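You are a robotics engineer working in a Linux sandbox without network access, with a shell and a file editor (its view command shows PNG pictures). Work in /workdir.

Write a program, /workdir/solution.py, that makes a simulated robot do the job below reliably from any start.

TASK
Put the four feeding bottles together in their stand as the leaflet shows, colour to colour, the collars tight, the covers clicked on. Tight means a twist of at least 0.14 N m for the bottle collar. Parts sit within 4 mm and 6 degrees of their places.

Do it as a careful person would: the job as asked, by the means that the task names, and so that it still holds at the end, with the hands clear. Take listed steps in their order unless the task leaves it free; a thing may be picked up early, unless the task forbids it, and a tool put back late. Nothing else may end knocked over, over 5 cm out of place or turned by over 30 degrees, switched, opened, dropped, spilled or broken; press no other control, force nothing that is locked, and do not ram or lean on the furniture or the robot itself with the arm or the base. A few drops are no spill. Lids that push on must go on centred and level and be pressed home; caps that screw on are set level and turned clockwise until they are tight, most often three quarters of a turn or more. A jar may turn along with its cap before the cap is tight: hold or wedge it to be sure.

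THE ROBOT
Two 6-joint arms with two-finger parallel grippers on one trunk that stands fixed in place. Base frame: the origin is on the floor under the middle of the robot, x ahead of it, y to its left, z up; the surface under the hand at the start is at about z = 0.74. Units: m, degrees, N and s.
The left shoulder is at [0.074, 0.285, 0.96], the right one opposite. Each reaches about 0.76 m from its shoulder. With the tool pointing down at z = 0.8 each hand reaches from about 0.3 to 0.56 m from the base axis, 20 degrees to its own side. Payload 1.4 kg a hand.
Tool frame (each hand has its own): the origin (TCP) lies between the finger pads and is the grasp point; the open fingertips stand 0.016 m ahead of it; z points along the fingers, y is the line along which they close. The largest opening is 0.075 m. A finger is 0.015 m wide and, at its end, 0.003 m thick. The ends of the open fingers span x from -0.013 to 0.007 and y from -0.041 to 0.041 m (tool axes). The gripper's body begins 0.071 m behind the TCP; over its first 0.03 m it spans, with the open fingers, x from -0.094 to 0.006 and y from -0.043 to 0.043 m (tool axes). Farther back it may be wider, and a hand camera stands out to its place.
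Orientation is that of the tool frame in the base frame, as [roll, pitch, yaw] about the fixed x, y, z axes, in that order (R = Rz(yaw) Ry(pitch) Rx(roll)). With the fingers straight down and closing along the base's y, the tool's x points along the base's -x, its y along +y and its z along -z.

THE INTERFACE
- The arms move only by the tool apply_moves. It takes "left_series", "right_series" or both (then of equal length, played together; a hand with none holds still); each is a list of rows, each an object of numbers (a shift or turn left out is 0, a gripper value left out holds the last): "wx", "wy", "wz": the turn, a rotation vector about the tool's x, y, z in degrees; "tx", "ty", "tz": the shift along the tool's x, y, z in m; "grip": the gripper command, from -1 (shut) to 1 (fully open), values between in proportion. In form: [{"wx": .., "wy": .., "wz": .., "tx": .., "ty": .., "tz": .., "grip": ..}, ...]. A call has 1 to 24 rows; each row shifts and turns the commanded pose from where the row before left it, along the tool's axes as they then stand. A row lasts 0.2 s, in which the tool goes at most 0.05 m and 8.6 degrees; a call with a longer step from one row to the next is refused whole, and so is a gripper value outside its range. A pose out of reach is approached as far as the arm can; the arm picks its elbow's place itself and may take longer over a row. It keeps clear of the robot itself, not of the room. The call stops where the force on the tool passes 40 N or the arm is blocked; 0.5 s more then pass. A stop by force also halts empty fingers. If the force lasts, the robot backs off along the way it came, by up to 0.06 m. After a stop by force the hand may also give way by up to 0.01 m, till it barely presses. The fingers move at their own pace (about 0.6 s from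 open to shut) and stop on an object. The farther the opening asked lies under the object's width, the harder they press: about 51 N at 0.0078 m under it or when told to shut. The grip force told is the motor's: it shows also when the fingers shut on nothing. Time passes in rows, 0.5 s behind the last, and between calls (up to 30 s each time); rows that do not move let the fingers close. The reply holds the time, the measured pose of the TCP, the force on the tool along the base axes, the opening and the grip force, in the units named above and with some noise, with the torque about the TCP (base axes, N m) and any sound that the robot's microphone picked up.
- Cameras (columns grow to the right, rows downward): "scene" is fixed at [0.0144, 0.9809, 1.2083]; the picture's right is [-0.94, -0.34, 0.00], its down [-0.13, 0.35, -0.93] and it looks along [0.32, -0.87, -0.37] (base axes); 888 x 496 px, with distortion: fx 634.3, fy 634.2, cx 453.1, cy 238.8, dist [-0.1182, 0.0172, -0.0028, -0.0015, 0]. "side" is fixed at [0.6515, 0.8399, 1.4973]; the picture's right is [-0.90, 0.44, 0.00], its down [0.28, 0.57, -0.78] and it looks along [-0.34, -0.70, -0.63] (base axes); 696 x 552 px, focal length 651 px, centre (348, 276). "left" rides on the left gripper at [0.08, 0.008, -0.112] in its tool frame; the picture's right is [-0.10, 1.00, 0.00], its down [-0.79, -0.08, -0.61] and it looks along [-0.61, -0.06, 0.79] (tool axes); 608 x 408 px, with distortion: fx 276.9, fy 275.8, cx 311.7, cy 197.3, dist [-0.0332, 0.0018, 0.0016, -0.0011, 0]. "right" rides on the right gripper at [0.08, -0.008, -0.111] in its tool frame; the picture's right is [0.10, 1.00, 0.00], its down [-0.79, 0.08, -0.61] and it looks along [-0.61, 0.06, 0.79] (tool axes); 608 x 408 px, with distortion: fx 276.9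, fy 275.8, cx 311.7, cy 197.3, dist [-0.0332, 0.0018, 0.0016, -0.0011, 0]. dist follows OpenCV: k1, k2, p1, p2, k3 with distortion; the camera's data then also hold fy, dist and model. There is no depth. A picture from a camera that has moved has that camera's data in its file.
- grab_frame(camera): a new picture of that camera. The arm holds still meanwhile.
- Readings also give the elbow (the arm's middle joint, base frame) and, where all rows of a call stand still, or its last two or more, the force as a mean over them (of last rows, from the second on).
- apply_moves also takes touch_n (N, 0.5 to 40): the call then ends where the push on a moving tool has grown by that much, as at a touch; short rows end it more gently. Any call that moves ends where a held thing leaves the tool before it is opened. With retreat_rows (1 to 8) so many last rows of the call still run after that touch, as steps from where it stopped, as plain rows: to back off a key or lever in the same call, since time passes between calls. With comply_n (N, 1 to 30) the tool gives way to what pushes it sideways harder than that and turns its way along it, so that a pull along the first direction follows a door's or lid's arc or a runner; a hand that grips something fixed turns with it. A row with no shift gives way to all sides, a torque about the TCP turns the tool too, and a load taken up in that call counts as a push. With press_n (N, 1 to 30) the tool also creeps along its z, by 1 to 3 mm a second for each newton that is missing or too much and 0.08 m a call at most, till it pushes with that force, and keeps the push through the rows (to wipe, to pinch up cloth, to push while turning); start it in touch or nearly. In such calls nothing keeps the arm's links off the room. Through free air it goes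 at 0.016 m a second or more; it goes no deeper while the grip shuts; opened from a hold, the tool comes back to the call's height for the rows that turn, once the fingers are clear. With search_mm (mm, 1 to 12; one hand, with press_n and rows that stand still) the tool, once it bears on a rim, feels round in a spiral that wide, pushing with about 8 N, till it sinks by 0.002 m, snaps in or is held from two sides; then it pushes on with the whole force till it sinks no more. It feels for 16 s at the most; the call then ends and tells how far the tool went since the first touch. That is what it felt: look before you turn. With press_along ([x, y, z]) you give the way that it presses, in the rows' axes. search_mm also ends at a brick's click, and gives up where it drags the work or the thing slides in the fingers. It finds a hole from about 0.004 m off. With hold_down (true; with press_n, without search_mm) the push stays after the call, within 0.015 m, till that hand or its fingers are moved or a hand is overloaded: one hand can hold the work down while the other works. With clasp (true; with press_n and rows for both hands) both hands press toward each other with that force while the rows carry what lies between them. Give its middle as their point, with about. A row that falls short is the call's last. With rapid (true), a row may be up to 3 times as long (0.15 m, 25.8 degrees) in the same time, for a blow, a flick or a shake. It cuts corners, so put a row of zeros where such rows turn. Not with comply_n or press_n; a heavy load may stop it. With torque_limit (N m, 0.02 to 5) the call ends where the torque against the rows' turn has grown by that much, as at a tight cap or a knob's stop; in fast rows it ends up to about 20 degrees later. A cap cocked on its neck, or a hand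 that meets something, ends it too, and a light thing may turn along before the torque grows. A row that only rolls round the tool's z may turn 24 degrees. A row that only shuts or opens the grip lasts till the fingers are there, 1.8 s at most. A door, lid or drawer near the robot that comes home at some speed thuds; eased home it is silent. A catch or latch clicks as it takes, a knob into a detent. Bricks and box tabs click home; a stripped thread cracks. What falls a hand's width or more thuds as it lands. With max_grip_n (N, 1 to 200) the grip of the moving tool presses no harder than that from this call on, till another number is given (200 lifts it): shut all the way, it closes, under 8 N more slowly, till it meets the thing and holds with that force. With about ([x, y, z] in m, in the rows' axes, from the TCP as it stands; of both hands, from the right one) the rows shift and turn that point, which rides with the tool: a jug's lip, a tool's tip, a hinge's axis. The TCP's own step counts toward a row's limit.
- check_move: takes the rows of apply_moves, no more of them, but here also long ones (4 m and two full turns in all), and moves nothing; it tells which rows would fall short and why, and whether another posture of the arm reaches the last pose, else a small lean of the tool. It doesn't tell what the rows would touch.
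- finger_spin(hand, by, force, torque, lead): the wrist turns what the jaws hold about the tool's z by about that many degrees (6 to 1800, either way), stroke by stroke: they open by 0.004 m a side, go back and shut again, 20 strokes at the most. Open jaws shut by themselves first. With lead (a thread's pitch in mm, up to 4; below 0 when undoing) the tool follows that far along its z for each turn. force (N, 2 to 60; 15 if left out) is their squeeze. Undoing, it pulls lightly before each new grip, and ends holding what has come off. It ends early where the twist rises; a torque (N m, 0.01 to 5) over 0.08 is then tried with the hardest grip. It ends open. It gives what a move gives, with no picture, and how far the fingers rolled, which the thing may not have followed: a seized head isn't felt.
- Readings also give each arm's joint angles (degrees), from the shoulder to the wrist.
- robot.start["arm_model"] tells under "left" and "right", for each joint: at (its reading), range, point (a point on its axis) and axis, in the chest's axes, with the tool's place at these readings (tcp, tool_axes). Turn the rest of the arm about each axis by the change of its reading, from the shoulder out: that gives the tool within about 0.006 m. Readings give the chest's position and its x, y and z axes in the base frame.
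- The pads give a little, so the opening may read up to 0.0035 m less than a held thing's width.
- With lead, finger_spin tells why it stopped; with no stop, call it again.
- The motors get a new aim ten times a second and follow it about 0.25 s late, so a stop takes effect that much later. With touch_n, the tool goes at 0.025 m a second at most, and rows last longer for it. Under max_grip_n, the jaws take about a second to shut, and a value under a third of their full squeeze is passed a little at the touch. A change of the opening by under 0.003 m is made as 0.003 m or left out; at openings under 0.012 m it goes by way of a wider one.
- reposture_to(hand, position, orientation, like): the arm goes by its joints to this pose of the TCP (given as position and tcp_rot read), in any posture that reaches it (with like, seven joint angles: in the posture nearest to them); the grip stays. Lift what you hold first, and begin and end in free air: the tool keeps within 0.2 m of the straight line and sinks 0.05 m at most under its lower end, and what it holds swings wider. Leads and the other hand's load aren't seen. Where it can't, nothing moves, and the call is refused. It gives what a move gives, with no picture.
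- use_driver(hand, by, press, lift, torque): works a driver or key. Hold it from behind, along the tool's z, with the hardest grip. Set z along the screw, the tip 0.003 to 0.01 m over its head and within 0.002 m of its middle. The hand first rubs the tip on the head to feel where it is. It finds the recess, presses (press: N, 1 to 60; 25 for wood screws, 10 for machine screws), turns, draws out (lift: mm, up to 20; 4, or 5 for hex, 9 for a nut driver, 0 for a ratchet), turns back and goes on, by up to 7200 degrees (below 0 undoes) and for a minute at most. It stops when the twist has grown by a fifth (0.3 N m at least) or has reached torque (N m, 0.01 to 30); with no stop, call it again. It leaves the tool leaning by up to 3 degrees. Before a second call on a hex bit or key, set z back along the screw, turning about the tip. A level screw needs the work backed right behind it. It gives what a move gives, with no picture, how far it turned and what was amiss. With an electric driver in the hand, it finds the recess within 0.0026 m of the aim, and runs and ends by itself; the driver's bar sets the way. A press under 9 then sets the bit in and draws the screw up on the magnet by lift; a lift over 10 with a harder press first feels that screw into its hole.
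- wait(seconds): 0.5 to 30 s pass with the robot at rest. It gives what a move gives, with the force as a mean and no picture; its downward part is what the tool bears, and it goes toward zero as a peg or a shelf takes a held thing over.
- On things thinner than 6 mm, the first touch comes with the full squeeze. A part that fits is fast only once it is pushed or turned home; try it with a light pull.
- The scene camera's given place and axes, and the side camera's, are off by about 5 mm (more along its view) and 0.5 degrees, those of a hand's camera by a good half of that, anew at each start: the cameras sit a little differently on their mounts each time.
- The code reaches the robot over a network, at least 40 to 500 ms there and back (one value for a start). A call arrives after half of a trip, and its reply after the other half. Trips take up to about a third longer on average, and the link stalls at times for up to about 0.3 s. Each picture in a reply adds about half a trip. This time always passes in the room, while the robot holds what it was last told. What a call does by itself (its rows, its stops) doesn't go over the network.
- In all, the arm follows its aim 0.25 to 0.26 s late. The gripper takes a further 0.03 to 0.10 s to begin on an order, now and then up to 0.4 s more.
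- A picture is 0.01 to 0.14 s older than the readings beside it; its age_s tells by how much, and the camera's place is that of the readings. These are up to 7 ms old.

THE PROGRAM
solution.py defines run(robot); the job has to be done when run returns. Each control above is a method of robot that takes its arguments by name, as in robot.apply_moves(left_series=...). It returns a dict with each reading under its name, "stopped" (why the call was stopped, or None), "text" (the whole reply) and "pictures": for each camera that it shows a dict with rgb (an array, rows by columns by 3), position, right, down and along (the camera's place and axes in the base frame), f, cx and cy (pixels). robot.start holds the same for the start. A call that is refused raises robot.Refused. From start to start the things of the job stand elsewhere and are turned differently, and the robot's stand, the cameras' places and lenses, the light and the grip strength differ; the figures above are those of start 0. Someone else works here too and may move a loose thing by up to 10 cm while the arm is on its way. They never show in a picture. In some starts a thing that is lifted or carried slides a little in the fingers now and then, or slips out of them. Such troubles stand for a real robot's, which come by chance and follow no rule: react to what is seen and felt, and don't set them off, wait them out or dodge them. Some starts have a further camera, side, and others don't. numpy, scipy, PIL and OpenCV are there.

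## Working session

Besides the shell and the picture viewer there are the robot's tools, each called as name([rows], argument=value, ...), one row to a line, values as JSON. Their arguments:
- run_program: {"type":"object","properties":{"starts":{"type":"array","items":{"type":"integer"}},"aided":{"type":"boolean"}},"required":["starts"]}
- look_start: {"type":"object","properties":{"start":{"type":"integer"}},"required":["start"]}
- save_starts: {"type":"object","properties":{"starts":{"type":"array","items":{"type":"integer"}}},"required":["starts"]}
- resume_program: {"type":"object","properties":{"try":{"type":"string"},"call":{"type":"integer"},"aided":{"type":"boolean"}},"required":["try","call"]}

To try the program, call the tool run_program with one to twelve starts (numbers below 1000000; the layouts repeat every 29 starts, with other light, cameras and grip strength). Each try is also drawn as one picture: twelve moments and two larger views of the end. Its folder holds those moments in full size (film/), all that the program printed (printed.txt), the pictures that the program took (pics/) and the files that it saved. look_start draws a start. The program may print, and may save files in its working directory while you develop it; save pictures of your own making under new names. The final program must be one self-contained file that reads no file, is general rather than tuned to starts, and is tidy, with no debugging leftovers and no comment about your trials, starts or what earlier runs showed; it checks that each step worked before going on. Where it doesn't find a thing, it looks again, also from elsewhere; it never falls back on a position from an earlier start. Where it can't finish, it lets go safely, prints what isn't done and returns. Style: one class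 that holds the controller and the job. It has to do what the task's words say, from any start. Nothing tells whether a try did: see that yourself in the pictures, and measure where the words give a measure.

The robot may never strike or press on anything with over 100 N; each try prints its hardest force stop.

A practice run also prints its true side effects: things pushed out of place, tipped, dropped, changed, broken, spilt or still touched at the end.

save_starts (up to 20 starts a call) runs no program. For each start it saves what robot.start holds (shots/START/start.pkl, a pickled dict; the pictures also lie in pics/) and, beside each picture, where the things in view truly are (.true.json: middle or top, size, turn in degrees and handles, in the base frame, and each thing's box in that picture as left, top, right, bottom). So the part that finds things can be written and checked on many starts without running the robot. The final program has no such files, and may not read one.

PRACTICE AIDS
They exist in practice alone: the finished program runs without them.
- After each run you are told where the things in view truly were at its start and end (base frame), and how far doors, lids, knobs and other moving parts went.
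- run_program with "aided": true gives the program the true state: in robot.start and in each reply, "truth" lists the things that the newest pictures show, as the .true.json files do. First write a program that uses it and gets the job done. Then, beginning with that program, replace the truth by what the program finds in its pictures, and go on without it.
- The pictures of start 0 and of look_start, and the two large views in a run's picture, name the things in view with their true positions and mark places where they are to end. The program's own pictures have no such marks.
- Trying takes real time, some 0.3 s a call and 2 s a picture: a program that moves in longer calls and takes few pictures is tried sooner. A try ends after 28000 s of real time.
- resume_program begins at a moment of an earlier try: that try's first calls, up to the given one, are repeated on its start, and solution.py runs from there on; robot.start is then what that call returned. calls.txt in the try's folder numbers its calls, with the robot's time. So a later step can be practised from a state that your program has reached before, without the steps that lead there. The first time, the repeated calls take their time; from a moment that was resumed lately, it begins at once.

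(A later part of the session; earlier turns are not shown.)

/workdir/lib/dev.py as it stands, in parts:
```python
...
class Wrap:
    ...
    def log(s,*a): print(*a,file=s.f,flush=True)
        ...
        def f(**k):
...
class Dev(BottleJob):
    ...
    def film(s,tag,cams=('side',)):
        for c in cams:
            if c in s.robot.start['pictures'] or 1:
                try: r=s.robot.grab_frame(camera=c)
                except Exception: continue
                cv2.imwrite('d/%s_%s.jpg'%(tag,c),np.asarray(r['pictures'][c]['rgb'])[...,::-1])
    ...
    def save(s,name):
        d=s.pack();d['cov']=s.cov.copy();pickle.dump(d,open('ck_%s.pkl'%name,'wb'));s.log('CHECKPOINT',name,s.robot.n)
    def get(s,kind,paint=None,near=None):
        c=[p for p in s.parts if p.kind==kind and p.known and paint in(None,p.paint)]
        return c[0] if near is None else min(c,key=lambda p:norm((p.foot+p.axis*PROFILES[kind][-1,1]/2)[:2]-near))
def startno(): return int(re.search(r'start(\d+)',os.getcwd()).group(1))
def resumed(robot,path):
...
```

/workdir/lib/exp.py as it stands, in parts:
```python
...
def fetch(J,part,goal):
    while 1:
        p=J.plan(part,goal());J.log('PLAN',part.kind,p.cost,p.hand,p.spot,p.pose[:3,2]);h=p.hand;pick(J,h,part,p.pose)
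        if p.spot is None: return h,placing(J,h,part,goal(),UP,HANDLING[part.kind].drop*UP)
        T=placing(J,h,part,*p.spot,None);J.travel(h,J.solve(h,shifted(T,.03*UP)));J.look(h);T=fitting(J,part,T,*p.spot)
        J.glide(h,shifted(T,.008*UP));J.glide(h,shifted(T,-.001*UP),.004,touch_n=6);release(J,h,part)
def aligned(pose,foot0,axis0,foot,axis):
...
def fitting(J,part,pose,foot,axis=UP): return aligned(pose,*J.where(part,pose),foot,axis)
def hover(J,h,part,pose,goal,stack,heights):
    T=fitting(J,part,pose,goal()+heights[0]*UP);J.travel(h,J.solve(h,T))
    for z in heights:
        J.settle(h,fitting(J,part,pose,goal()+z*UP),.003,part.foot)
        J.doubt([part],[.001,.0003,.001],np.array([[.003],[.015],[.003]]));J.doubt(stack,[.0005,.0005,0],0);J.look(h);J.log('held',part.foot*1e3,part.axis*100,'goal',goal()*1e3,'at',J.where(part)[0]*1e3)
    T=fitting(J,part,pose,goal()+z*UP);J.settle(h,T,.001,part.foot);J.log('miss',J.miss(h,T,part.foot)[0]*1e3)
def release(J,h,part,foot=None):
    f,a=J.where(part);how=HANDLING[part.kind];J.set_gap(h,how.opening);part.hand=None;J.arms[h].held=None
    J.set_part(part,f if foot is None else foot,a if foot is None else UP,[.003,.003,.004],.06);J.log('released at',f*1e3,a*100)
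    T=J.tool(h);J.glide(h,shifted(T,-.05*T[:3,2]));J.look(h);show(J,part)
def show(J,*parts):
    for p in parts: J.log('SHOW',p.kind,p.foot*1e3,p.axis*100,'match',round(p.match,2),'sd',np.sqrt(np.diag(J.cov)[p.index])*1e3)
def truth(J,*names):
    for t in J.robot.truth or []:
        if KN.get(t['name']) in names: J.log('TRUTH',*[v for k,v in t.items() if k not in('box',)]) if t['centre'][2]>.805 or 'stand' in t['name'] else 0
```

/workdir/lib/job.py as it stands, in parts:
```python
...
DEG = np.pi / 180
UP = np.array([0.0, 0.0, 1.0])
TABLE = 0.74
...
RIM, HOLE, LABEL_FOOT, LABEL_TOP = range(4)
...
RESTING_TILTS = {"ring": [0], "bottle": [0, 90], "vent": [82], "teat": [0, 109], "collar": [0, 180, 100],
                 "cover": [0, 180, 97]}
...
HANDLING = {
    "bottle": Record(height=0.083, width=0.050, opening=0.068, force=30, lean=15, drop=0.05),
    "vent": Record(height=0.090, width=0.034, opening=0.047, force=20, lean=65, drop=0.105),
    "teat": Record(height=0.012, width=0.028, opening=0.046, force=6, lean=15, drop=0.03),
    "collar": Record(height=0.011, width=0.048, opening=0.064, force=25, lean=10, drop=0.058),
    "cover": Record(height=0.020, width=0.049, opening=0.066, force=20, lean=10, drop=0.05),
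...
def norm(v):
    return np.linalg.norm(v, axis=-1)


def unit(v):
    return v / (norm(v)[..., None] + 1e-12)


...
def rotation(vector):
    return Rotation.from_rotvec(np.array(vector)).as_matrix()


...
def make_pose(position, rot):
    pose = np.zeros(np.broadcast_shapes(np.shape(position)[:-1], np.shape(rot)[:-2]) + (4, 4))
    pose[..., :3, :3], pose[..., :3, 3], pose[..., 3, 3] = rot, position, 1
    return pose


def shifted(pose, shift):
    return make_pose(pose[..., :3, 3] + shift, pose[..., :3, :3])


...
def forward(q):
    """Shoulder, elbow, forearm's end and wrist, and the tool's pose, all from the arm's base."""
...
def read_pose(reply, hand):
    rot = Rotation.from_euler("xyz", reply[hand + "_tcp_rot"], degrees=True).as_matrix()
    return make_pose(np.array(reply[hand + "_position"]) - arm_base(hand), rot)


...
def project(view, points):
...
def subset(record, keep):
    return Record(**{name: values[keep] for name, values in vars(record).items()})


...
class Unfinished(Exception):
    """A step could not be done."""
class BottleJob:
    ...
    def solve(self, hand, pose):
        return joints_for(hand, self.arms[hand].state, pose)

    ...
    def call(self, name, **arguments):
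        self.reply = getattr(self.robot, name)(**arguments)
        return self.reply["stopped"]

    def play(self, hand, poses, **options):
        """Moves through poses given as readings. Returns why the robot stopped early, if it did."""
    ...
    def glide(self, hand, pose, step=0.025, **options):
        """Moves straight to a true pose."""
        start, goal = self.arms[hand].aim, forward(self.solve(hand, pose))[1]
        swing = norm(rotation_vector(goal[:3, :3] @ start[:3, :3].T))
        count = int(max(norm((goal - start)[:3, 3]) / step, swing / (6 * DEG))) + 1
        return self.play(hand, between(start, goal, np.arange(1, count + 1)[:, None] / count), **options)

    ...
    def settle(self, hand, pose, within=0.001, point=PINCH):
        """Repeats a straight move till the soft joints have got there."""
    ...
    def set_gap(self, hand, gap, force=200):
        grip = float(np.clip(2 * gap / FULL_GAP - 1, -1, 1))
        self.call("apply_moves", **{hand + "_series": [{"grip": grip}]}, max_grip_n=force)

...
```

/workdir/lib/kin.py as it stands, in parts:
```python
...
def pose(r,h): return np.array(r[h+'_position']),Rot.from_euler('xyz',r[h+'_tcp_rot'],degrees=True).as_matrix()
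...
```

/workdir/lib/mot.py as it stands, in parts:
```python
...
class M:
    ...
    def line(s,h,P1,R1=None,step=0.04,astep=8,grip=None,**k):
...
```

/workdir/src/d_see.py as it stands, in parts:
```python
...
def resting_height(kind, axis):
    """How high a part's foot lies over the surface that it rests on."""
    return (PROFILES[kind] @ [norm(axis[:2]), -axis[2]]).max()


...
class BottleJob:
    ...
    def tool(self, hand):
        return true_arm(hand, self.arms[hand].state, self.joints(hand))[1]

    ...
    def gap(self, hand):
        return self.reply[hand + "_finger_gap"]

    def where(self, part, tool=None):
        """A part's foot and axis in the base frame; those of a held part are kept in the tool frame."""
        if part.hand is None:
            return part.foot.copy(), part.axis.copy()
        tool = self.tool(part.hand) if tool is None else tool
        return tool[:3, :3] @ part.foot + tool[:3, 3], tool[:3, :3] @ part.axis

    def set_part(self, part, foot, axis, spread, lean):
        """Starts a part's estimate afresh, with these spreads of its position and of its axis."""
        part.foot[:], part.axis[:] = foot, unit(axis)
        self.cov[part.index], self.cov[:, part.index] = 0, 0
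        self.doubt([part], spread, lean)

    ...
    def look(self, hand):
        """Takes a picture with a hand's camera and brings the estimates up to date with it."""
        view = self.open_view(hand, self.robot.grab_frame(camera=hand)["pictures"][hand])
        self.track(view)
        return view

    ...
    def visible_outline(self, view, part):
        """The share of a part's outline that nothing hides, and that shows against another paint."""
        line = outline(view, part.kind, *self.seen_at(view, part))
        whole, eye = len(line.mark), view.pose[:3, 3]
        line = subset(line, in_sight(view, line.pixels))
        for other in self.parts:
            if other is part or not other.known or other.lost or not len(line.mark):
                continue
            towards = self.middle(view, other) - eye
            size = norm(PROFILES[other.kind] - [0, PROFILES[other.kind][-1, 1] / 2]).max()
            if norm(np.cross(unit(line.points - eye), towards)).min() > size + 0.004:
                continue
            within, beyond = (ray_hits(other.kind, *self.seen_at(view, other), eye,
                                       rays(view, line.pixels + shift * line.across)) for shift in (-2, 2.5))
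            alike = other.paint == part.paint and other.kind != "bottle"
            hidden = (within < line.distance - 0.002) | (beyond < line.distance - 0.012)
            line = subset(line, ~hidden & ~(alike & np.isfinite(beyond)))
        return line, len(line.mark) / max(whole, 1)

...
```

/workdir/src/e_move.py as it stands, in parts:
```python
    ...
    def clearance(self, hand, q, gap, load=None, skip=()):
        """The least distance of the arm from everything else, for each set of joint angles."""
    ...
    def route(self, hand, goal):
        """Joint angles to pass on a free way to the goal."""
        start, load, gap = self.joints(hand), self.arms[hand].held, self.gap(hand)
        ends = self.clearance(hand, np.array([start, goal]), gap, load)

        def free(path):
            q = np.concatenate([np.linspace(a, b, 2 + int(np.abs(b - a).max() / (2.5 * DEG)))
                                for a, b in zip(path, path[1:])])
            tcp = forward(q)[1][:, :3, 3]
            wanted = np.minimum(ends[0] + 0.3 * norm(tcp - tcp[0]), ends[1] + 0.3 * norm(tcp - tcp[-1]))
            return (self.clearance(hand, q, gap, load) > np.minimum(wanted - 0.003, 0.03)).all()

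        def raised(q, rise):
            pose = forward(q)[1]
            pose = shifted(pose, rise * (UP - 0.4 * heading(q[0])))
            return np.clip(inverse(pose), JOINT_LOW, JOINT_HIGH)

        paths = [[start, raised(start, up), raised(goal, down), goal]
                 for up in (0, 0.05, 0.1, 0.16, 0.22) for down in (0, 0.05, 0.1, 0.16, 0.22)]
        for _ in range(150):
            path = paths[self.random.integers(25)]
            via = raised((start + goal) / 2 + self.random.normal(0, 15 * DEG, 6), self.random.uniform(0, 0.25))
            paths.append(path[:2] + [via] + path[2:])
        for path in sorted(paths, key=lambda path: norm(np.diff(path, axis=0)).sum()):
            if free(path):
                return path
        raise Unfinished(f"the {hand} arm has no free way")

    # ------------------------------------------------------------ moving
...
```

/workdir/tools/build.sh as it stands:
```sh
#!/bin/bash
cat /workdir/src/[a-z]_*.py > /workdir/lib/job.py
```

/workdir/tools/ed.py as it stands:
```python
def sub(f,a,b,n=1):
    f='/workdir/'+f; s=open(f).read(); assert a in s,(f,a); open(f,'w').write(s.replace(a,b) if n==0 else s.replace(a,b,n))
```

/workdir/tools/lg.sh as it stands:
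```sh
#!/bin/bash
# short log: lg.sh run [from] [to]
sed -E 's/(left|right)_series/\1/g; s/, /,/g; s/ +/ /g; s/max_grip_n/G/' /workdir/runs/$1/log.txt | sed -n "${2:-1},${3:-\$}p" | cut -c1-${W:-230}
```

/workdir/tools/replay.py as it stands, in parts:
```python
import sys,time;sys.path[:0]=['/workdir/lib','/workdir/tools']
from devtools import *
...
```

View /workdir/v/a.jpg

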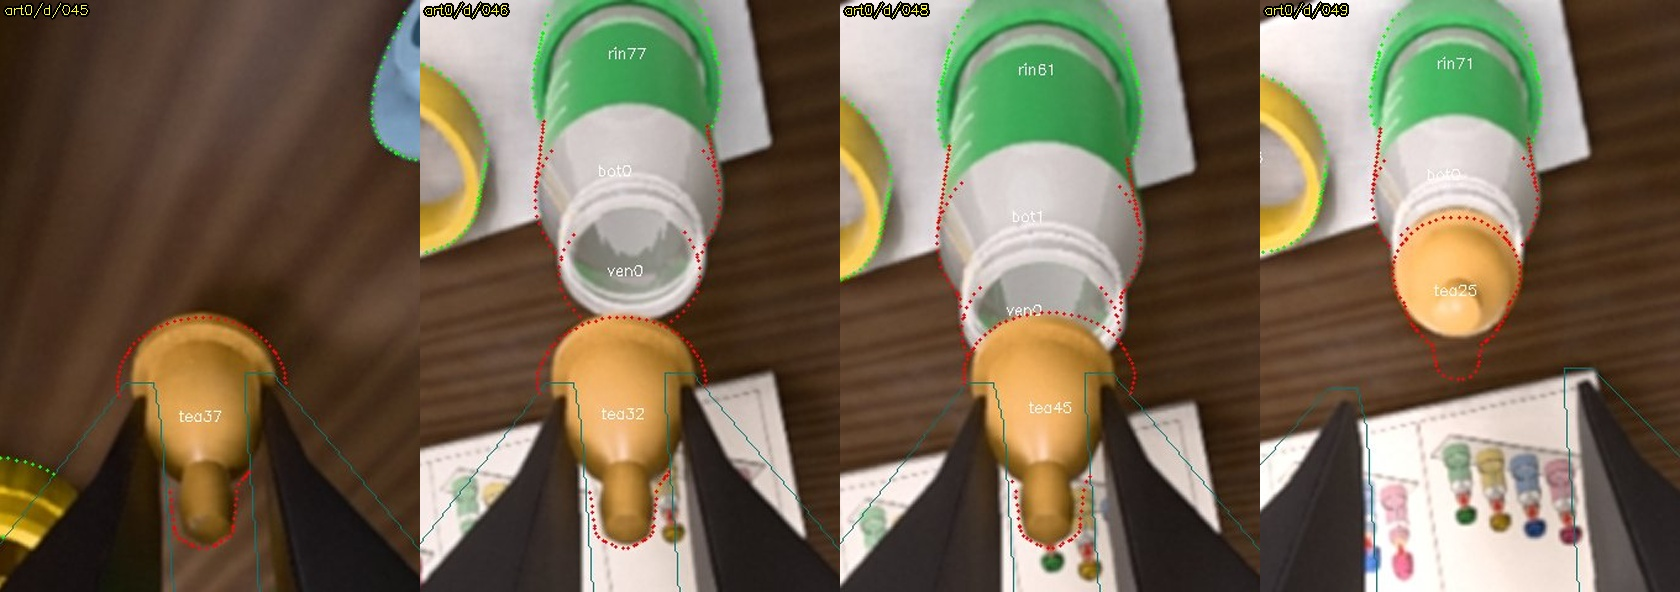

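```bash
cd /workdir; cat > /tmp/e.py <<'EOF'
import sys;sys.path.insert(0,'/workdir/tools')
from ed import sub
sub('src/d_see.py','''        whole, eye = len(line.mark), view.pose[:3, 3]
''','''        whole, eye = len(line.mark), view.pose[:3, 3]
        if part.hand and part.kind == "teat":  # the fingers squash it
            across, middle = view.tool[:3, 1], self.middle(view, part)
            squash = np.clip(1 - (self.gap(part.hand) + 0.0006) / HANDLING["teat"].width, 0, 0.4)
            line.points -= squash * np.outer((line.points - middle) @ across, across)
            line.pixels = project(view, line.points)
''')
sub('src/d_see.py','''            line = subset(line, ~hidden & ~(alike & np.isfinite(beyond)))''','''            line = subset(line, ~hidden & ~(alike & np.isfinite(beyond) & (line.mark == RIM)))''')
sub('lib/exp.py','''J.set_part(part,f if foot is None else foot,a if foot is None else UP,[.003,.003,.004],.06);J.log('released at',f*1e3,a*100)''',
'''J.log('released at',f*1e3,a*100)
    if foot is None:
        t=RESTING_TILTS[part.kind][0]*DEG;a=unit(a*[1,1,0])*np.sin(t)+np.cos(t)*UP;f[2]=TABLE+resting_height(part.kind,a);J.set_part(part,f,a,[.004,.004,.0005],np.array([[.005],[.005],[.1]])*(t>0))
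    else: J.set_part(part,foot,UP,[.003,.003,.004],.06)''')
sub('lib/exp.py','touch_n=6','touch_n=12')
EOF
python3 /tmp/e.py; tools/build.sh
cat > solution.py <<'EOF'
import sys;sys.path.insert(0,'/workdir/lib')
from exp import *
def run(robot):
    J=resumed(robot,'/workdir/runs/007_start0/ck_bottle.pkl')
    ring=J.get('ring','green');b=J.get('bottle','green');goal=lambda:b.foot+.0345*b.axis
    v=J.get('vent',near=np.array([.355,.147]));h,B=fetch(J,v,goal);J.film('a');hover(J,h,v,B,goal,[b],[.105,.04]);J.film('b')
    J.glide(h,fitting(J,v,B,goal()+.002*UP),.008,touch_n=12);J.log('at',J.where(v)[0]*1e3,goal()*1e3);J.look(h);J.film('c');J.save('vent_in')
    release(J,h,v,goal());truth(J,'bottle','vent');J.call('wait',seconds=.5);J.save('vent')
    t=J.get('teat',near=np.array([.266,-.04]));goal=lambda:b.foot+.127*b.axis
    h,B=fetch(J,t,goal);hover(J,h,t,B,goal,[b,v],[.035,.015])
    J.glide(h,fitting(J,t,B,goal()),.004,touch_n=12);J.log('at',J.where(t)[0]*1e3,goal()*1e3);J.look(h);J.film('d');J.save('teat_in')
    release(J,h,t,goal());show(J,b,v);truth(J,'bottle','vent','teat');J.call('wait',seconds=.5);J.save('teat')
EOF
```

```text
(no output)
```

resume_program(try="007_start0", call=95, aided=true)

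```text
start 0: the program crashed; ended at 134 s after 10 calls; force stops 0; side effects: feed pink vent is still touched; picture: runs/011_start0/film.png
truly, at the start (base frame, m): bottle stand middle [0.485, 0.007, 0.758], turned 92.0 degrees; feeding bottle middle [0.377, 0.393, 0.802], turned 113.0 degrees; vent tube middle [0.35, 0.144, 0.751], turned 105.0 degrees; latex teat middle [0.261, -0.043, 0.76], turned -26.0 degrees; feeding bottle middle [0.267, 0.358, 0.802], turned 8.0 degrees; vent tube middle [0.261, 0.285, 0.755], turned -76.0 degrees; latex teat middle [0.266, -0.214, 0.76], turned -95.0 degrees; feeding bottle middle [0.33, 0.531, 0.802], turned 142.0 degrees; vent tube middle [0.315, 0.022, 0.751], turned -99.0 degrees; latex teat middle [0.255, -0.343, 0.76], turned -34.0 degrees; feeding bottle middle [0.578, 0.316, 0.802], turned 16.0 degrees; vent tube middle [0.218, 0.085, 0.751], turned -172.0 degrees; latex teat middle [0.429, -0.444, 0.76], turned -121.0 degrees; bottle collar middle [0.461, -0.371, 0.75], turned 150.0 degrees; teat cover middle [0.522, -0.462, 0.765], turned -146.0 degrees; bottle collar middle [0.592, -0.362, 0.75], turned -1.0 degrees
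truly, at the end (base frame, m): bottle stand middle [0.485, 0.007, 0.758], turned 92.0 degrees; feeding bottle middle [0.377, 0.393, 0.802], turned 113.0 degrees; vent tube middle [0.349, 0.145, 0.778], turned 105.0 degrees; latex teat middle [0.261, -0.043, 0.76], turned -26.0 degrees; feeding bottle middle [0.267, 0.358, 0.802], turned 8.0 degrees; vent tube middle [0.261, 0.285, 0.755], turned -76.0 degrees; latex teat middle [0.266, -0.214, 0.76], turned -95.0 degrees; feeding bottle middle [0.33, 0.531, 0.802], turned 142.0 degrees; vent tube middle [0.315, 0.022, 0.751], turned -99.0 degrees; latex teat middle [0.255, -0.343, 0.76], turned -34.0 degrees; feeding bottle middle [0.478, 0.141, 0.81], turned -41.0 degrees; vent tube middle [0.218, 0.085, 0.751], turned -172.0 degrees; latex teat middle [0.429, -0.444, 0.76], turned -121.0 degrees; bottle collar middle [0.461, -0.371, 0.75], turned 150.0 degrees; teat cover middle [0.522, -0.462, 0.765], turned -146.0 degrees; bottle collar middle [0.592, -0.362, 0.75], turned -1.0 degrees
Traceback (most recent call last):
  File "solution.py", line 6, in run
    v=J.get('vent',near=np.array([.355,.147]));h,B=fetch(J,v,goal);J.film('a');hover(J,h,v,B,goal,[b],[.105,.04]);J.film('b')
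                                                   ~~~~~^^^^^^^^^^
  File "/workdir/lib/exp.py", line 9, in fetch
    T=placing(J,h,part,*p.spot,None);J.travel(h,J.solve(h,shifted(T,.03*UP)));J.look(h);T=fitting(J,part,T,*p.spot)
                                     ~~~~~~~~^^^^^^^^^^^^^^^^^^^^^^^^^^^^^^^^
  File "/workdir/lib/job.py", line 857, in travel
    path = self.route(hand, q)
  File "/workdir/lib/job.py", line 808, in route
    raise Unfinished(f"the {hand} arm has no free way")
job.Unfinished: the left arm has no free way
```

```bash
cd /workdir; W=200 tools/lg.sh 011_start0 20
```

```text
(no output)
```

```bash
cd /workdir; cat > /tmp/e.py <<'EOF'
import sys;sys.path.insert(0,'/workdir/tools')
from ed import sub
sub('src/e_move.py','''        def free(path):
            q = np.concatenate([np.linspace(a, b, 2 + int(np.abs(b - a).max() / (2.5 * DEG)))
                                for a, b in zip(path, path[1:])])
            tcp = forward(q)[1][:, :3, 3]
            wanted = np.minimum(ends[0] + 0.3 * norm(tcp - tcp[0]), ends[1] + 0.3 * norm(tcp - tcp[-1]))
            return (self.clearance(hand, q, gap, load) > np.minimum(wanted - 0.003, 0.03)).all()
''','''        def safety(path):
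            """The share of the wanted margin that a path keeps; near its ends less margin is wanted."""
            q = np.concatenate([np.linspace(a, b, 2 + int(np.abs(b - a).max() / (2.5 * DEG)))
                                for a, b in zip(path, path[1:])])
            tcp, room = forward(q)[1][:, :3, 3], self.clearance(hand, q, gap, load)
            away = norm(tcp - tcp[[0, -1], None])
            shares = (room + 0.003 - np.minimum(ends, 0.01)[:, None]) / (0.3 * away + 1e-6)
            return np.maximum(shares.max(0), room / 0.03).min()
''')
sub('src/e_move.py','''        for path in sorted(paths, key=lambda path: norm(np.diff(path, axis=0)).sum()):
            if free(path):
                return path
        raise Unfinished(f"the {hand} arm has no free way")
''','''        best, safest = 0.15, None
        for tried, path in enumerate(sorted(paths, key=lambda path: norm(np.diff(path, axis=0)).sum())):
            share = safety(path)
            if share > best:
                best, safest = share, path
            if best > 1 - tried / 150:
                break
        if safest is None:
            raise Unfinished(f"the {hand} arm has no free way")
        return safest
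''')
sub('lib/dev.py','def startno()','''def guarded(J,f):
    try: f()
    except BaseException:
        J.log(traceback.format_exc());J.save('crash');raise
def startno()''')
EOF
python3 /tmp/e.py; tools/build.sh
cat > solution.py <<'EOF'
import sys;sys.path.insert(0,'/workdir/lib')
from exp import *
def run(robot):
    J=resumed(robot,'/workdir/runs/007_start0/ck_bottle.pkl');guarded(J,lambda:go(J))
def go(J):
    ring=J.get('ring','green');b=J.get('bottle','green');goal=lambda:b.foot+.0345*b.axis
    v=J.get('vent',near=np.array([.355,.147]));h,B=fetch(J,v,goal);J.film('a');hover(J,h,v,B,goal,[b],[.105,.04]);J.film('b')
    J.glide(h,fitting(J,v,B,goal()+.002*UP),.008,touch_n=12);J.log('at',J.where(v)[0]*1e3,goal()*1e3);J.look(h);J.film('c');J.save('vent_in')
    release(J,h,v,goal());truth(J,'bottle','vent');J.call('wait',seconds=.5);J.save('vent')
    t=J.get('teat',near=np.array([.266,-.04]));goal=lambda:b.foot+.127*b.axis
    h,B=fetch(J,t,goal);hover(J,h,t,B,goal,[b,v],[.035,.015])
    J.glide(h,fitting(J,t,B,goal()),.004,touch_n=12);J.log('at',J.where(t)[0]*1e3,goal()*1e3);J.look(h);J.film('d');J.save('teat_in')
    release(J,h,t,goal());show(J,b,v);truth(J,'bottle','vent','teat');J.call('wait',seconds=.5);J.save('teat')
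EOF
```

```text
(no output)
```

resume_program(try="007_start0", call=95, aided=true)

```text
start 0: the program ran to its end; ended at 207 s after 73 calls; force stops 0; side effects: none; picture: runs/012_start0/film.png
truly, at the start (base frame, m): bottle stand middle [0.485, 0.007, 0.758], turned 92.0 degrees; feeding bottle middle [0.377, 0.393, 0.802], turned 113.0 degrees; vent tube middle [0.35, 0.144, 0.751], turned 105.0 degrees; latex teat middle [0.261, -0.043, 0.76], turned -26.0 degrees; feeding bottle middle [0.267, 0.358, 0.802], turned 8.0 degrees; vent tube middle [0.261, 0.285, 0.755], turned -76.0 degrees; latex teat middle [0.266, -0.214, 0.76], turned -95.0 degrees; feeding bottle middle [0.33, 0.531, 0.802], turned 142.0 degrees; vent tube middle [0.315, 0.022, 0.751], turned -99.0 degrees; latex teat middle [0.255, -0.343, 0.76], turned -34.0 degrees; feeding bottle middle [0.578, 0.316, 0.802], turned 16.0 degrees; vent tube middle [0.218, 0.085, 0.751], turned -172.0 degrees; latex teat middle [0.429, -0.444, 0.76], turned -121.0 degrees; bottle collar middle [0.461, -0.371, 0.75], turned 150.0 degrees; teat cover middle [0.522, -0.462, 0.765], turned -146.0 degrees; bottle collar middle [0.592, -0.362, 0.75], turned -1.0 degrees
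truly, at the end (base frame, m): bottle stand middle [0.485, 0.007, 0.758], turned 92.0 degrees; feeding bottle middle [0.377, 0.393, 0.802], turned 113.0 degrees; vent tube middle [0.477, 0.141, 0.831], turned 54.0 degrees; latex teat middle [0.477, 0.14, 0.894], turned -27.0 degrees; feeding bottle middle [0.267, 0.358, 0.802], turned 8.0 degrees; vent tube middle [0.261, 0.285, 0.755], turned -76.0 degrees; latex teat middle [0.266, -0.214, 0.76], turned -95.0 degrees; feeding bottle middle [0.33, 0.531, 0.802], turned 142.0 degrees; vent tube middle [0.315, 0.022, 0.751], turned -99.0 degrees; latex teat middle [0.255, -0.343, 0.76], turned -34.0 degrees; feeding bottle middle [0.478, 0.141, 0.81], turned -41.0 degrees; vent tube middle [0.218, 0.085, 0.751], turned -172.0 degrees; latex teat middle [0.429, -0.444, 0.76], turned -121.0 degrees; bottle collar middle [0.461, -0.371, 0.75], turned 150.0 degrees; teat cover middle [0.522, -0.462, 0.765], turned -146.0 degrees; bottle collar middle [0.592, -0.362, 0.75], turned -1.0 degrees
```

```bash
cd /workdir; W=170 tools/lg.sh 012_start0 20
```

```text
 #109 142.5 left=3 touch_n=12 [0.5417,0.2878,0.766] [176.8,31.3,100.7] F[1.8,0.0,1.5] T[0.07,0.09,0.03] g32.2/18
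 #110 143.6 left=1 G=200 [0.542,0.2875,0.7658] [176.6,31.3,100.5] F[1.2,-0.6,0.7] T[0.0,0.05,0.02] g47.3/0
released at [532.96 378.71 743.94] [ 17.1 -97.45 14.5 ]
 #111 144.9 left=3 [0.5316,0.311,0.8037] [177.3,31.3,101.0] F[1.8,0.2,0.7] T[0.01,0.02,0.02] g47.3/0
 look 35 #112 left riny100 venp35 venp86 venp9 teay90
SHOW vent [532.17 379.56 744.27] [ 15.61 -97.82 13.67] match 0.87 sd [2.38 2.18 0.45 5.48 1.12 4.51]
PLAN vent 4.041975708335788 left None [ 0.16 0.07 -0.98]
 #113 147.2 left=5 [0.5309,0.2805,0.8254] [171.7,-0.6,102.1] F[-4.8,1.0,-0.1] T[-0.08,-0.01,-0.03] g47.3/0
 #114 148.1 left=1 G=200 [0.5312,0.2809,0.8255] [171.7,-0.6,102.1] F[-0.4,-0.7,-1.5] T[0.02,-0.05,-0.02] g47.3/0
 look 36 #115 left venp97
 #116 149.8 left=3 [0.5375,0.2809,0.7908] [171.4,-0.8,102.2] F[-0.1,-0.3,-0.5] T[-0.02,0.02,0.0] g47.3/0
 #117 150.7 left=1 [0.5348,0.2821,0.7865] [172.2,-1.0,102.2] F[-1.8,0.2,0.3] T[0.0,0.01,0.0] g47.3/0
 look 37 #118 left venp95
 #119 152.4 left=3 [0.5373,0.2842,0.7642] [172.3,-1.1,102.2] F[0.6,0.2,0.0] T[0.0,0.02,0.03] g47.3/0
miss [ 1.61 0.99 -4.07]
 #120 153.3 left=1 [0.5382,0.2853,0.7596] [172.4,-1.1,102.2] F[2.7,-1.7,0.3] T[-0.01,0.06,0.05] g47.3/0
miss [ 0.71 -0.13 0.55]
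 #121 155.2 left=1 G=20 [0.5396,0.2842,0.7592] [172.4,-1.1,102.2] F[-4.2,1.1,1.7] T[-0.08,0.02,-0.01] g32.0/19
grasped [91.76 -0.43 23.64] [-98.48 0.11 -17.38]
 #122 156.4 left=3 [0.5384,0.2852,0.7818] [173.1,-1.3,102.3] F[0.1,0.9,0.2] T[0.0,-0.04,-0.02] g32.0/19
 look 38 #123 left venp100
held [91.11 0.69 23.17] [-98.93 -0.74 -14.56]
placing 2.238407813583683
 #125 161.0 left=16 [0.4736,0.15,0.9786] [-159.8,80.6,147.0] F[-3.2,-0.6,0.4] T[0.02,-0.05,0.04] g32.0/19
 #126 161.9 left=1 [0.4744,0.1494,0.976] [-159.5,80.5,147.2] F[0.9,1.3,2.4] T[0.02,0.09,0.01] g32.0/19
 look 39 #127 left venp84
held [90.66 0.67 23.46] [-98.95 -0.79 -14.43] goal [483.28 147.24 782.42] at [484.29 146.44 889.49]
 #128 163.7 left=4 [0.4726,0.151,0.9116] [-157.6,80.2,148.9] F[-0.5,0.5,-0.1] T[0.0,0.01,0.01] g32.0/19
 #129 164.6 left=1 [0.4726,0.1505,0.9099] [-157.4,80.1,149.0] F[-0.8,-0.4,1.1] T[-0.01,-0.01,0.03] g32.0/19
 look 40 #130 left venp58 covy60 covg73
held [90.07 0.71 23.64] [-99.05 -1.06 -13.68] goal [483.27 147.23 782.42] at [483.86 147. 825.29]
 #131 165.9 left=1 [0.4725,0.15,0.9066] [-153.7,80.1,152.6] F[-0.3,1.1,2.9] T[-0.02,0.04,-0.04] g32.0/20
 #132 166.8 left=1 [0.4733,0.1516,0.9071] [-154.1,80.2,152.3] F[-0.1,-0.3,0.1] T[0.02,-0.01,0.0] g32.0/19
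 #133 167.7 left=1 [0.472,0.1514,0.9062] [-153.9,80.1,152.6] F[0.9,-0.6,0.7] T[0.03,0.03,0.02] g32.0/19
miss [0.38 0.21 0.76]
 #135 170.2 left=5 touch_n=12 [0.474,0.1507,0.8743] [-159.1,81.8,147.4] F[-0.4,0.3,1.6] T[-0.01,0.02,-0.03] g32.0/19
at [488.44 146.02 790.36] [483.27 147.23 782.42]
 look 41 #136 left rinp86 botg4 venp9 colg43 covy75 covg57
CHECKPOINT vent_in 137
 #138 171.9 left=1 G=200 [0.4728,0.1517,0.8709] [-157.6,80.8,148.8] F[0.2,-0.8,0.9] T[-0.01,-0.05,-0.05] g46.8/0
released at [487.95 146.6 789.27] [-2.83 0.46 99.96]
 #139 173.5 left=4 [0.4418,0.1908,0.8703] [-152.0,79.1,154.6] F[1.1,-0.8,-1.5] T[-0.01,-0.04,0.01] g46.8/0
 look 42 #140 left rinp94 rinb50 botg96 venp52 colg53 covy65 covg45
SHOW vent [482.45 147.64 784.78] [ 6.11 -6.75 99.58] match 0.52 sd [ 2.43 2.65 1.6 26.72 29.72 0. ]
TRUTH vent tube [0.477,0.141,0.831] [0.034,0.034,0.098] 54.0 0 [0.782,0.879]
TRUTH feeding bottle [0.478,0.141,0.81] [0.05,0.05,0.124] -41.0 0 [0.748,0.872]
 #141 175.1 wait seconds=0.5 [0.4418,0.1908,0.8703] [-152.0,79.1,154.6] F[0.7,-0.7,-1.5] T[0.01,-0.01,0.01] g46.8/0 [0.2209,-0.5208,1.0156] [179.6,9.9,125.3] F[0.8,0.7,-1
CHECKPOINT vent 141
PLAN teat 3.0000098839872518 left None [ 0.13 -0.22 -0.97]
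 #142 180.1 left=19 [0.2498,-0.0227,0.8288] [-177.4,14.0,121.9] F[-0.8,1.2,0.0] T[0.0,-0.01,-0.01] g46.8/0
 #143 181.0 left=1 G=200 [0.2498,-0.0227,0.8288] [-177.4,14.0,121.9] F[-0.2,1.3,0.2] T[-0.02,-0.02,-0.03] g46.8/0
 look 43 #144 left rinp100 rinb93 riny100 venp99 teay88 colp100 coly100 colg100 covy95
 #145 182.9 left=3 [0.2537,-0.0317,0.7864] [-177.4,13.5,121.9] F[-2.5,3.5,1.7] T[0.03,0.03,-0.03] g46.8/0
 look 44 #146 left rinp100 rinb92 venp99 teay84 coly100 colg100 covy100
 #147 184.7 left=3 [0.2572,-0.0374,0.766] [-177.4,13.4,121.9] F[-1.4,2.0,0.5] T[0.06,0.03,-0.06] g46.8/0
miss [ 1.7 -1.66 -3.29]
 #148 185.6 left=1 [0.2593,-0.0401,0.7635] [-177.3,14.0,122.0] F[-0.6,0.1,0.3] T[0.03,0.02,-0.03] g46.8/0
miss [-0.46 1.07 -0.83]
 #149 187.9 left=1 G=6 [0.2589,-0.0399,0.7622] [-177.0,13.9,122.0] F[0.6,0.1,0.9] T[0.02,0.01,0.02] g23.4/4
grasped [ 5.78 0.43 19.88] [-26.31 -0.28 -96.48]
 #150 189.2 left=3 [0.2584,-0.0379,0.7889] [-177.0,13.4,122.0] F[-0.1,0.2,0.4] T[0.0,0.04,0.0] g21.6/5
 look 45 #151 left rinp100 rinb92 venp99 teay58 coly98 covy100
held [ 6.51 -0. 19.85] [-26.76 0.58 -96.35]
placing 1.414342296421711
 #152 192.9 left=13 [0.4794,0.144,0.9321] [-177.5,15.4,122.1] F[6.0,-1.8,1.8] T[0.05,0.12,0.02] g21.6/6
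 look 46 #153 left rinp100 rinb100 riny97 ring87 botg52 venp63 venp11 teay64 teay75 coly92 colg86 covy100
held [ 6.6 0.1 20.29] [-28.47 -0.05 -95.86] goal [483.07 147.75 874.93] at [485.68 148.56 911.69]
 #154 194.6 left=2 [0.4764,0.1421,0.9085] [-176.8,16.2,122.0] F[-1.4,-0.9,0.8] T[0.03,0.02,0.0] g21.6/6
 look 47 #155 left rinp100 rinb96 riny100 ring75 botg58 venp63 venp8 teay68 teay78 coly86 colg84 covy100
held [ 6.57 0.29 20.58] [-29.37 -0.65 -95.59] goal [483.23 147.7 874.9 ] at [482.84 146.08 887.73]
 #156 196.0 left=1 [0.4769,0.1433,0.9083] [-176.1,16.8,122.2] F[0.4,0.1,0.1] T[0.0,0.03,-0.03] g21.6/6
 #157 196.9 left=1 [0.4753,0.1423,0.909] [-176.1,16.9,122.3] F[-6.8,2.5,-1.5] T[-0.05,-0.09,-0.01] g21.6/5
 #158 197.8 left=1 [0.4774,0.1448,0.9115] [-176.3,17.1,122.5] F[-1.1,0.4,-1.0] T[-0.02,0.04,0.04] g21.6/6
 #159 198.7 left=1 [0.4779,0.1442,0.9106] [-176.6,17.1,122.4] F[0.4,-1.0,-0.4] T[-0.01,0.03,0.01] g21.6/6
 #160 199.6 left=1 [0.4764,0.145,0.9098] [-176.3,16.8,122.5] F[-1.4,0.0,-0.9] T[0.0,0.03,0.04] g21.6/6
 #161 200.5 left=1 [0.4764,0.1433,0.9107] [-176.4,16.9,122.3] F[0.2,-0.5,-0.5] T[-0.02,-0.06,-0.02] g21.6/5
miss [0.4 0.65 0.01]
 #162 202.0 left=4 touch_n=12 [0.4775,0.1441,0.9005] [-176.7,17.2,122.3] F[0.3,0.3,0.6] T[-0.03,0.01,-0.01] g21.6/6
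at [484.12 147.85 879.76] [483.23 147.7 874.9 ]
 look 48 #163 left rinp100 rinb100 riny97 ring67 botg61 venp63 teay60 teay79 coly89 colg83 covy100
CHECKPOINT teat_in 164
 #165 203.8 left=1 G=200 [0.4778,0.144,0.8985] [-176.7,17.3,122.3] F[0.3,-0.7,0.1] T[0.0,0.02,0.0] g45.8/0
released at [484.79 148.88 880.17] [ -0.88 -0.36 100. ]
 #166 205.3 left=4 [0.4715,0.1562,0.9421] [-176.5,16.8,122.5] F[0.4,0.2,-1.4] T[0.01,0.01,0.04] g45.8/0
 look 49 #167 left rinb97 riny95 ring73 botg56 venp65 venp100 teay92 teay72 coly87 colg85 covy97
SHOW teat [482.14 148.8 876.7 ] [ -0.32 -0.04 100. ] match 0.93 sd [ 1.7 1.76 1.52 7.78 15.66 0. ]
SHOW bottle [483.82 146.71 747.91] [ -0.04 0.3 100. ] match 0.57 sd [1.67 1.64 0.13 1.76 1.72 0. ]
SHOW vent [481.97 147.19 784.47] [ 6.07 -6.78 99.58] match 0.0 sd [ 2.39 2.65 1.57 26.41 29.51 0. ]
TRUTH vent tube [0.477,0.141,0.831] [0.034,0.034,0.098] 54.0 0 [0.782,0.879]
TRUTH latex teat [0.477,0.14,0.894] [0.034,0.033,0.04] -27.0 0 [0.874,0.914]
TRUTH feeding bottle [0.478,0.141,0.81] [0.05,0.05,0.124] -41.0 0 [0.748,0.872]
 #168 207.0 wait seconds=0.5 [0.4715,0.1562,0.9422] [-176.5,16.8,122.5] F[-0.5,-0.5,-0.5] T[0.02,0.01,0.03] g45.8/0 [0.2209,-0.5208,1.0156] [179.7,9.9,125.3] F[0.4,0.9,0.
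CHECKPOINT teat 168
```

```bash
cd /workdir; cat >> lib/exp.py <<'EOF'
def spun(pose,foot,angles,axis=UP):
    R=rotation(np.asarray(angles)[...,None]*axis);return make_pose(foot-R@foot,R)@pose
def sweep(J,h,pose,foot,gap,skip):
    ang=np.arange(-240,241,5)*DEG;q=J.solve(h,spun(pose,foot,ang));ok=(np.minimum(q-JOINT_LOW,JOINT_HIGH-q).min(1)>3*DEG)&(J.clearance(h,q,gap,skip=skip)>.003)
    lo=hi=48
    while lo>0 and ok[lo-1]: lo-=1
    while hi<96 and ok[hi+1]: hi+=1
    return ang[lo],ang[hi]
def spin(J,h,foot,angle,rate=7,**k):
    n=int(abs(angle)/(rate*DEG))+1;T=J.tool(h);P=spun(T,foot,np.arange(0,n+1)/n*angle);P=forward(J.solve(h,P))[1];J.arms[h].aim=P[0];return J.play(h,P[1:],**k)
EOF
cat > solution.py <<'EOF'
import sys;sys.path.insert(0,'/workdir/lib')
from exp import *
def run(robot):
    J=resumed(robot,'/workdir/runs/012_start0/ck_teat.pkl');guarded(J,lambda:go(J))
def go(J):
    b=J.get('bottle','green');v=J.get('vent',near=b.foot[:2]);t=J.get('teat',near=b.foot[:2]);c=J.get('collar','green')
    J.set_part(v,b.foot+.034*UP,UP,.001,.001)
    goal=lambda:b.foot+.11*b.axis
    h,B=fetch(J,c,goal);lo,hi=sweep(J,h,B,goal(),.058,[b,v,t]);J.log('sweep',lo/DEG,hi/DEG);B=spun(B,goal(),min(hi,lo+180*DEG)-10*DEG)
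    hover(J,h,c,B,goal,[b,v,t],[.065,.035]);J.film('a')
    J.glide(h,fitting(J,c,B,goal()+.012*UP),.006,touch_n=12);J.log('at',J.where(c)[0]*1e3,goal()*1e3);J.look(h)
    down=lambda:(-J.tool(h)[2,:3]).tolist()
    J.call('apply_moves',**{h+'_series':[{'tx':0}]*10},press_n=5,press_along=down());J.arms[h].aim=read_pose(J.reply,h);J.log('at',J.where(c)[0]*1e3,goal()*1e3);J.look(h);J.film('b');J.save('collar_on');truth(J,'bottle','collar','teat')
    for k in range(4):
        spin(J,h,J.where(c)[0],-40*DEG,press_n=8,press_along=down());J.log('at',J.where(c)[0]*1e3,J.where(c)[1]*100,goal()*1e3);J.look(h);truth(J,'bottle','collar','teat')
    J.save('collar_160')
EOF
```

```text
(no output)
```

resume_program(try="012_start0", call=168, aided=true)

```text
start 0: the program ran to its end; ended at 247 s after 35 calls; force stops 0; side effects: feed green collar is still touched; picture: runs/013_start0/film.png
truly, at the start (base frame, m): bottle stand middle [0.485, 0.007, 0.758], turned 92.0 degrees; feeding bottle middle [0.377, 0.393, 0.802], turned 113.0 degrees; vent tube middle [0.35, 0.144, 0.751], turned 105.0 degrees; latex teat middle [0.261, -0.043, 0.76], turned -26.0 degrees; feeding bottle middle [0.267, 0.358, 0.802], turned 8.0 degrees; vent tube middle [0.261, 0.285, 0.755], turned -76.0 degrees; latex teat middle [0.266, -0.214, 0.76], turned -95.0 degrees; feeding bottle middle [0.33, 0.531, 0.802], turned 142.0 degrees; vent tube middle [0.315, 0.022, 0.751], turned -99.0 degrees; latex teat middle [0.255, -0.343, 0.76], turned -34.0 degrees; feeding bottle middle [0.578, 0.316, 0.802], turned 16.0 degrees; vent tube middle [0.218, 0.085, 0.751], turned -172.0 degrees; latex teat middle [0.429, -0.444, 0.76], turned -121.0 degrees; bottle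 collar middle [0.461, -0.371, 0.75], turned 150.0 degrees; teat cover middle [0.522, -0.462, 0.765], turned -146.0 degrees; bottle collar middle [0.592, -0.362, 0.75], turned -1.0 degrees
truly, at the end (base frame, m): bottle stand middle [0.485, 0.007, 0.758], turned 92.0 degrees; feeding bottle middle [0.377, 0.393, 0.802], turned 113.0 degrees; vent tube middle [0.477, 0.134, 0.832], turned 57.0 degrees; latex teat middle [0.477, 0.127, 0.895], turned -33.0 degrees; feeding bottle middle [0.267, 0.358, 0.802], turned 8.0 degrees; vent tube middle [0.261, 0.285, 0.755], turned -76.0 degrees; latex teat middle [0.266, -0.214, 0.76], turned -95.0 degrees; feeding bottle middle [0.33, 0.531, 0.802], turned 142.0 degrees; vent tube middle [0.315, 0.022, 0.751], turned -99.0 degrees; latex teat middle [0.255, -0.343, 0.76], turned -34.0 degrees; feeding bottle middle [0.478, 0.137, 0.812], turned -49.0 degrees; vent tube middle [0.218, 0.085, 0.751], turned -172.0 degrees; latex teat middle [0.429, -0.444, 0.76], turned -121.0 degrees; bottle collar middle [0.461, -0.371, 0.75], turned 150.0 degrees; teat cover middle [0.522, -0.462, 0.765], turned -146.0 degrees; bottle collar middle [0.592, -0.362, 0.75], turned -1.0 degrees
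```

```bash
cd /workdir; W=250 tools/lg.sh 013_start0 | grep -v '^miss'
```

```text
PLAN collar 2.7782223337116254 left None [ 0.27 -0.32 -0.91]
 #169 210.5 left=12 [0.3498,-0.1437,0.8247] [-177.1,23.8,132.1] F[-2.1,2.7,0.0] T[0.02,0.01,0.01] g46.3/0
 #170 211.6 left=1 G=200 [0.3501,-0.1447,0.8249] [-177.0,24.1,132.1] F[-0.2,-0.4,0.4] T[-0.01,0.01,-0.03] g64.5/0
 look 50 #171 left rinp98 rinb77 teay80 teay82 colp98 colb64 colg93 covp95 covy86 covg86
 #172 213.4 left=3 [0.3567,-0.1544,0.7852] [-177.1,23.6,132.2] F[0.4,1.1,0.1] T[0.01,-0.03,0.0] g64.5/0
 look 51 #173 left rinp97 rinb63 teay71 teay74 colp98 colb51 coly28 colg98 covp100 covy92 covg92
 #174 215.2 left=3 [0.3636,-0.1614,0.7668] [-177.1,23.7,132.2] F[-4.2,5.9,1.0] T[0.04,-0.02,0.0] g64.5/0
 #175 216.2 left=1 [0.3654,-0.1633,0.763] [-177.1,23.8,132.3] F[-5.2,6.4,1.0] T[-0.03,-0.02,0.05] g64.5/0
 #176 217.9 left=1 G=25 [0.3653,-0.1636,0.7623] [-177.0,23.3,132.3] F[-1.4,0.7,0.3] T[0.0,-0.02,0.01] g46.5/24
grasped [ 7.04 0.23 19.28] [-41.99 -0.02 -90.76]
 #177 219.2 left=3 [0.365,-0.1617,0.7843] [-177.2,22.6,132.3] F[-0.7,-0.4,-0.9] T[-0.02,-0.03,0.02] g46.5/24
 look 52 #178 left rinp98 rinb50 teay67 teay72 colp100 colb62 colg100 covp90 covb100 covy100
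held [ 7.43 0.13 17.9 ] [-42.7 0.2 -90.42]
placing 0.8955459960955331
sweep -100.0 100.0
 #179 223.8 left=17 [0.4784,0.146,0.9444] [179.9,22.9,-128.4] F[0.8,-1.0,1.2] T[0.03,0.02,-0.05] g46.5/24
 #180 224.8 left=1 [0.4788,0.1462,0.9422] [179.5,23.0,-128.6] F[-1.3,1.2,-0.6] T[-0.01,0.0,-0.05] g46.5/23
 look 53 #181 left botp83 boty83 botg48 teay91 colg86
held [ 7.46 0.07 18.01] [-42.8 0.21 -90.38] goal [483.11 147.88 857.93] at [483.43 149.13 923.81]
 #182 226.5 left=3 [0.4802,0.1443,0.914] [179.6,23.0,-128.6] F[1.0,0.4,0.2] T[-0.03,0.01,-0.05] g46.5/24
 #183 227.4 left=1 [0.4791,0.1453,0.9122] [179.2,23.1,-128.8] F[0.2,0.6,0.5] T[0.0,0.03,-0.03] g46.5/24
 look 54 #184 left ring100 botp83 boty72 botg59 teay87 colg90
held [ 7.55 0.11 17.83] [-42.82 0.16 -90.37] goal [482.84 147.52 857.93] at [483.83 148.94 893.98]
 #185 228.8 left=1 [0.4771,0.1452,0.9073] [179.0,23.2,-128.9] F[2.4,-1.4,1.0] T[0.02,0.05,-0.02] g46.5/23
 #186 229.7 left=1 [0.4776,0.1443,0.9099] [179.1,23.2,-128.9] F[-2.0,1.4,-1.2] T[-0.04,-0.01,-0.01] g46.5/23
 #187 230.6 left=1 [0.4776,0.1443,0.91] [179.1,23.3,-128.9] F[0.0,0.1,-1.5] T[-0.02,-0.04,-0.06] g46.5/24
 #188 231.5 left=1 [0.4776,0.1442,0.91] [179.1,23.3,-128.9] F[-0.1,0.6,-0.3] T[-0.03,0.01,-0.01] g46.5/24
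 #189 232.3 left=1 [0.4785,0.1441,0.9118] [179.8,23.6,-128.6] F[1.6,-1.2,-0.2] T[-0.05,0.01,-0.01] g46.5/24
 #191 234.2 left=4 touch_n=12 [0.479,0.1446,0.8929] [179.9,23.6,-128.4] F[-1.0,0.3,1.4] T[0.0,0.05,0.01] g46.5/24
at [484.06 148.27 874.8 ] [482.84 147.52 857.93]
 look 55 #192 left ring90 botp84 botg69 teay76 colg98
 #193 237.2 left=10 press_n=5 press_along=[0.43 0.01 0.9 ] [0.4785,0.1437,0.8813] [180.0,23.8,-128.5] F[2.5,-0.6,5.8] T[0.06,0.08,0.06] g46.5/24
at [483.69 147.5 862.8 ] [483.01 147.6 857.96]
 look 56 #194 left ring71 botp89 botg73 teay60 colg97
CHECKPOINT collar_on 195
TRUTH latex teat [0.479,0.143,0.894] [0.034,0.033,0.04] -25.0 0 [0.874,0.914]
TRUTH feeding bottle [0.479,0.142,0.81] [0.05,0.05,0.124] -41.0 0 [0.748,0.872]
 #196 239.9 left=6 press_n=8 press_along=[0.44 0.01 0.9 ] [0.48,0.1436,0.8796] [-178.4,24.9,-168.2] F[-1.1,1.2,8.5] T[0.09,0.1,0.04] g46.5/24
at [485.51 147.62 861.95] [-2.36 -0.2 99.97] [483.34 147.98 857.99]
 look 57 #197 left rinb60 riny87 ring81 botg24 teay54 colg56
TRUTH latex teat [0.483,0.141,0.894] [0.034,0.033,0.04] -26.0 2 [0.874,0.915]
TRUTH feeding bottle [0.48,0.142,0.81] [0.05,0.05,0.124] -42.0 2 [0.748,0.873]
 #198 242.1 left=6 press_n=8 press_along=[0.46 0. 0.89] [0.4857,0.1389,0.8804] [-176.2,28.1,153.4] F[-2.4,1.1,6.9] T[0.07,0.11,0.06] g46.5/23
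at [493.2 142.52 863.46] [-4.9 3.95 99.8 ] [483.44 148.04 858.03]
 look 58 #199 left rinp94 rinb88 riny97 ring100 botg10 teay6 colp91 colg37 covg82
TRUTH latex teat [0.49,0.133,0.895] [0.034,0.033,0.04] -27.0 7 [0.873,0.917]
TRUTH feeding bottle [0.482,0.139,0.812] [0.05,0.05,0.124] -43.0 7 [0.747,0.877]
 #200 244.6 left=6 press_n=8 press_along=[0.5 0.01 0.87] [0.4825,0.1358,0.8812] [-173.8,31.1,114.9] F[-3.0,1.0,8.5] T[0.03,0.06,0.06] g46.5/23
at [490.55 137.29 862.85] [-0.32 9.23 99.57] [483.44 148.04 858.03]
 look 59 #201 left rinb100 riny92 ring100 botg27 venp58 teay0 teay86 coly84 colg20 covy100
TRUTH latex teat [0.485,0.127,0.895] [0.034,0.033,0.04] -30.0 7 [0.872,0.918]
TRUTH feeding bottle [0.48,0.137,0.812] [0.05,0.05,0.124] -45.0 7 [0.746,0.878]
 #202 247.1 left=6 press_n=8 press_along=[0.52 0.03 0.86] [0.4781,0.1359,0.8833] [-173.1,33.5,76.2] F[-6.2,1.9,8.1] T[-0.07,0.06,0.08] g46.5/23
at [483.49 135.98 863.04] [ 8.05 8.26 99.33] [483.47 148.03 858.04]
 look 60 #203 left rinp100 rinb89 riny93 ring100 botg10 venp47 venp54 teay0 colg12 covy89 covg71
TRUTH latex teat [0.477,0.127,0.895] [0.034,0.033,0.04] -33.0 6 [0.873,0.918]
TRUTH feeding bottle [0.478,0.137,0.812] [0.05,0.05,0.124] -49.0 6 [0.746,0.877]
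CHECKPOINT collar_160 203
```

```bash
cd /workdir; cat > solution.py <<'EOF'
import sys;sys.path.insert(0,'/workdir/lib')
from exp import *
def run(robot):
    J=resumed(robot,'/workdir/runs/013_start0/ck_collar_on.pkl');guarded(J,lambda:go(J))
def go(J):
    b=J.get('bottle','green');c=J.get('collar','green');h='left'
    foot=J.where(c)[0];foot[:2]=b.foot[:2];B=fitting(J,c,J.tool(h),foot)
    def arc(a0,a1,dz0,dz1,rate=7,**k):
        n=int(abs(a1-a0)/rate)+1;s=np.arange(1,n+1)/n
        P=shifted(spun(B,foot,(a0+s*(a1-a0))*DEG),(dz0+s*(dz1-dz0))[:,None]*UP);return J.play(h,forward(J.solve(h,P))[1],**k)
    def tell():
        J.look(h);f,a=J.where(c);J.log('at',(f-foot)*1e3,a*100,[(t['yaw'],t['tilt']) for t in J.robot.truth if t['name']=='feeding bottle' and t['centre'][2]>.805])
    dz=-.002
    for stroke in range(4):
        for k in range(3):
            arc(-50*k,-50*k-50,dz,dz-.0004);dz-=.0004;tell()
        J.save('s%d'%stroke)
        f,a=J.where(c);J.set_gap(h,.058);c.hand=None;J.arms[h].held=None;J.set_part(c,f,UP,.002,.02)
        arc(-150,0,dz+.003,dz+.003);J.look(h);show(J,c,b);dz=c.foot[2]-foot[2]
        J.settle(h,shifted(B,dz*UP),.0015);J.set_gap(h,0,15)
        t=np.linalg.inv(J.tool(h));f=t[:3,:3]@c.foot+t[:3,3];a=t[:3,:3]@c.axis;c.hand=h;J.arms[h].held=c;J.set_part(c,f,a,.001,.01);dz-=.002
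EOF
```

```text
(no output)
```

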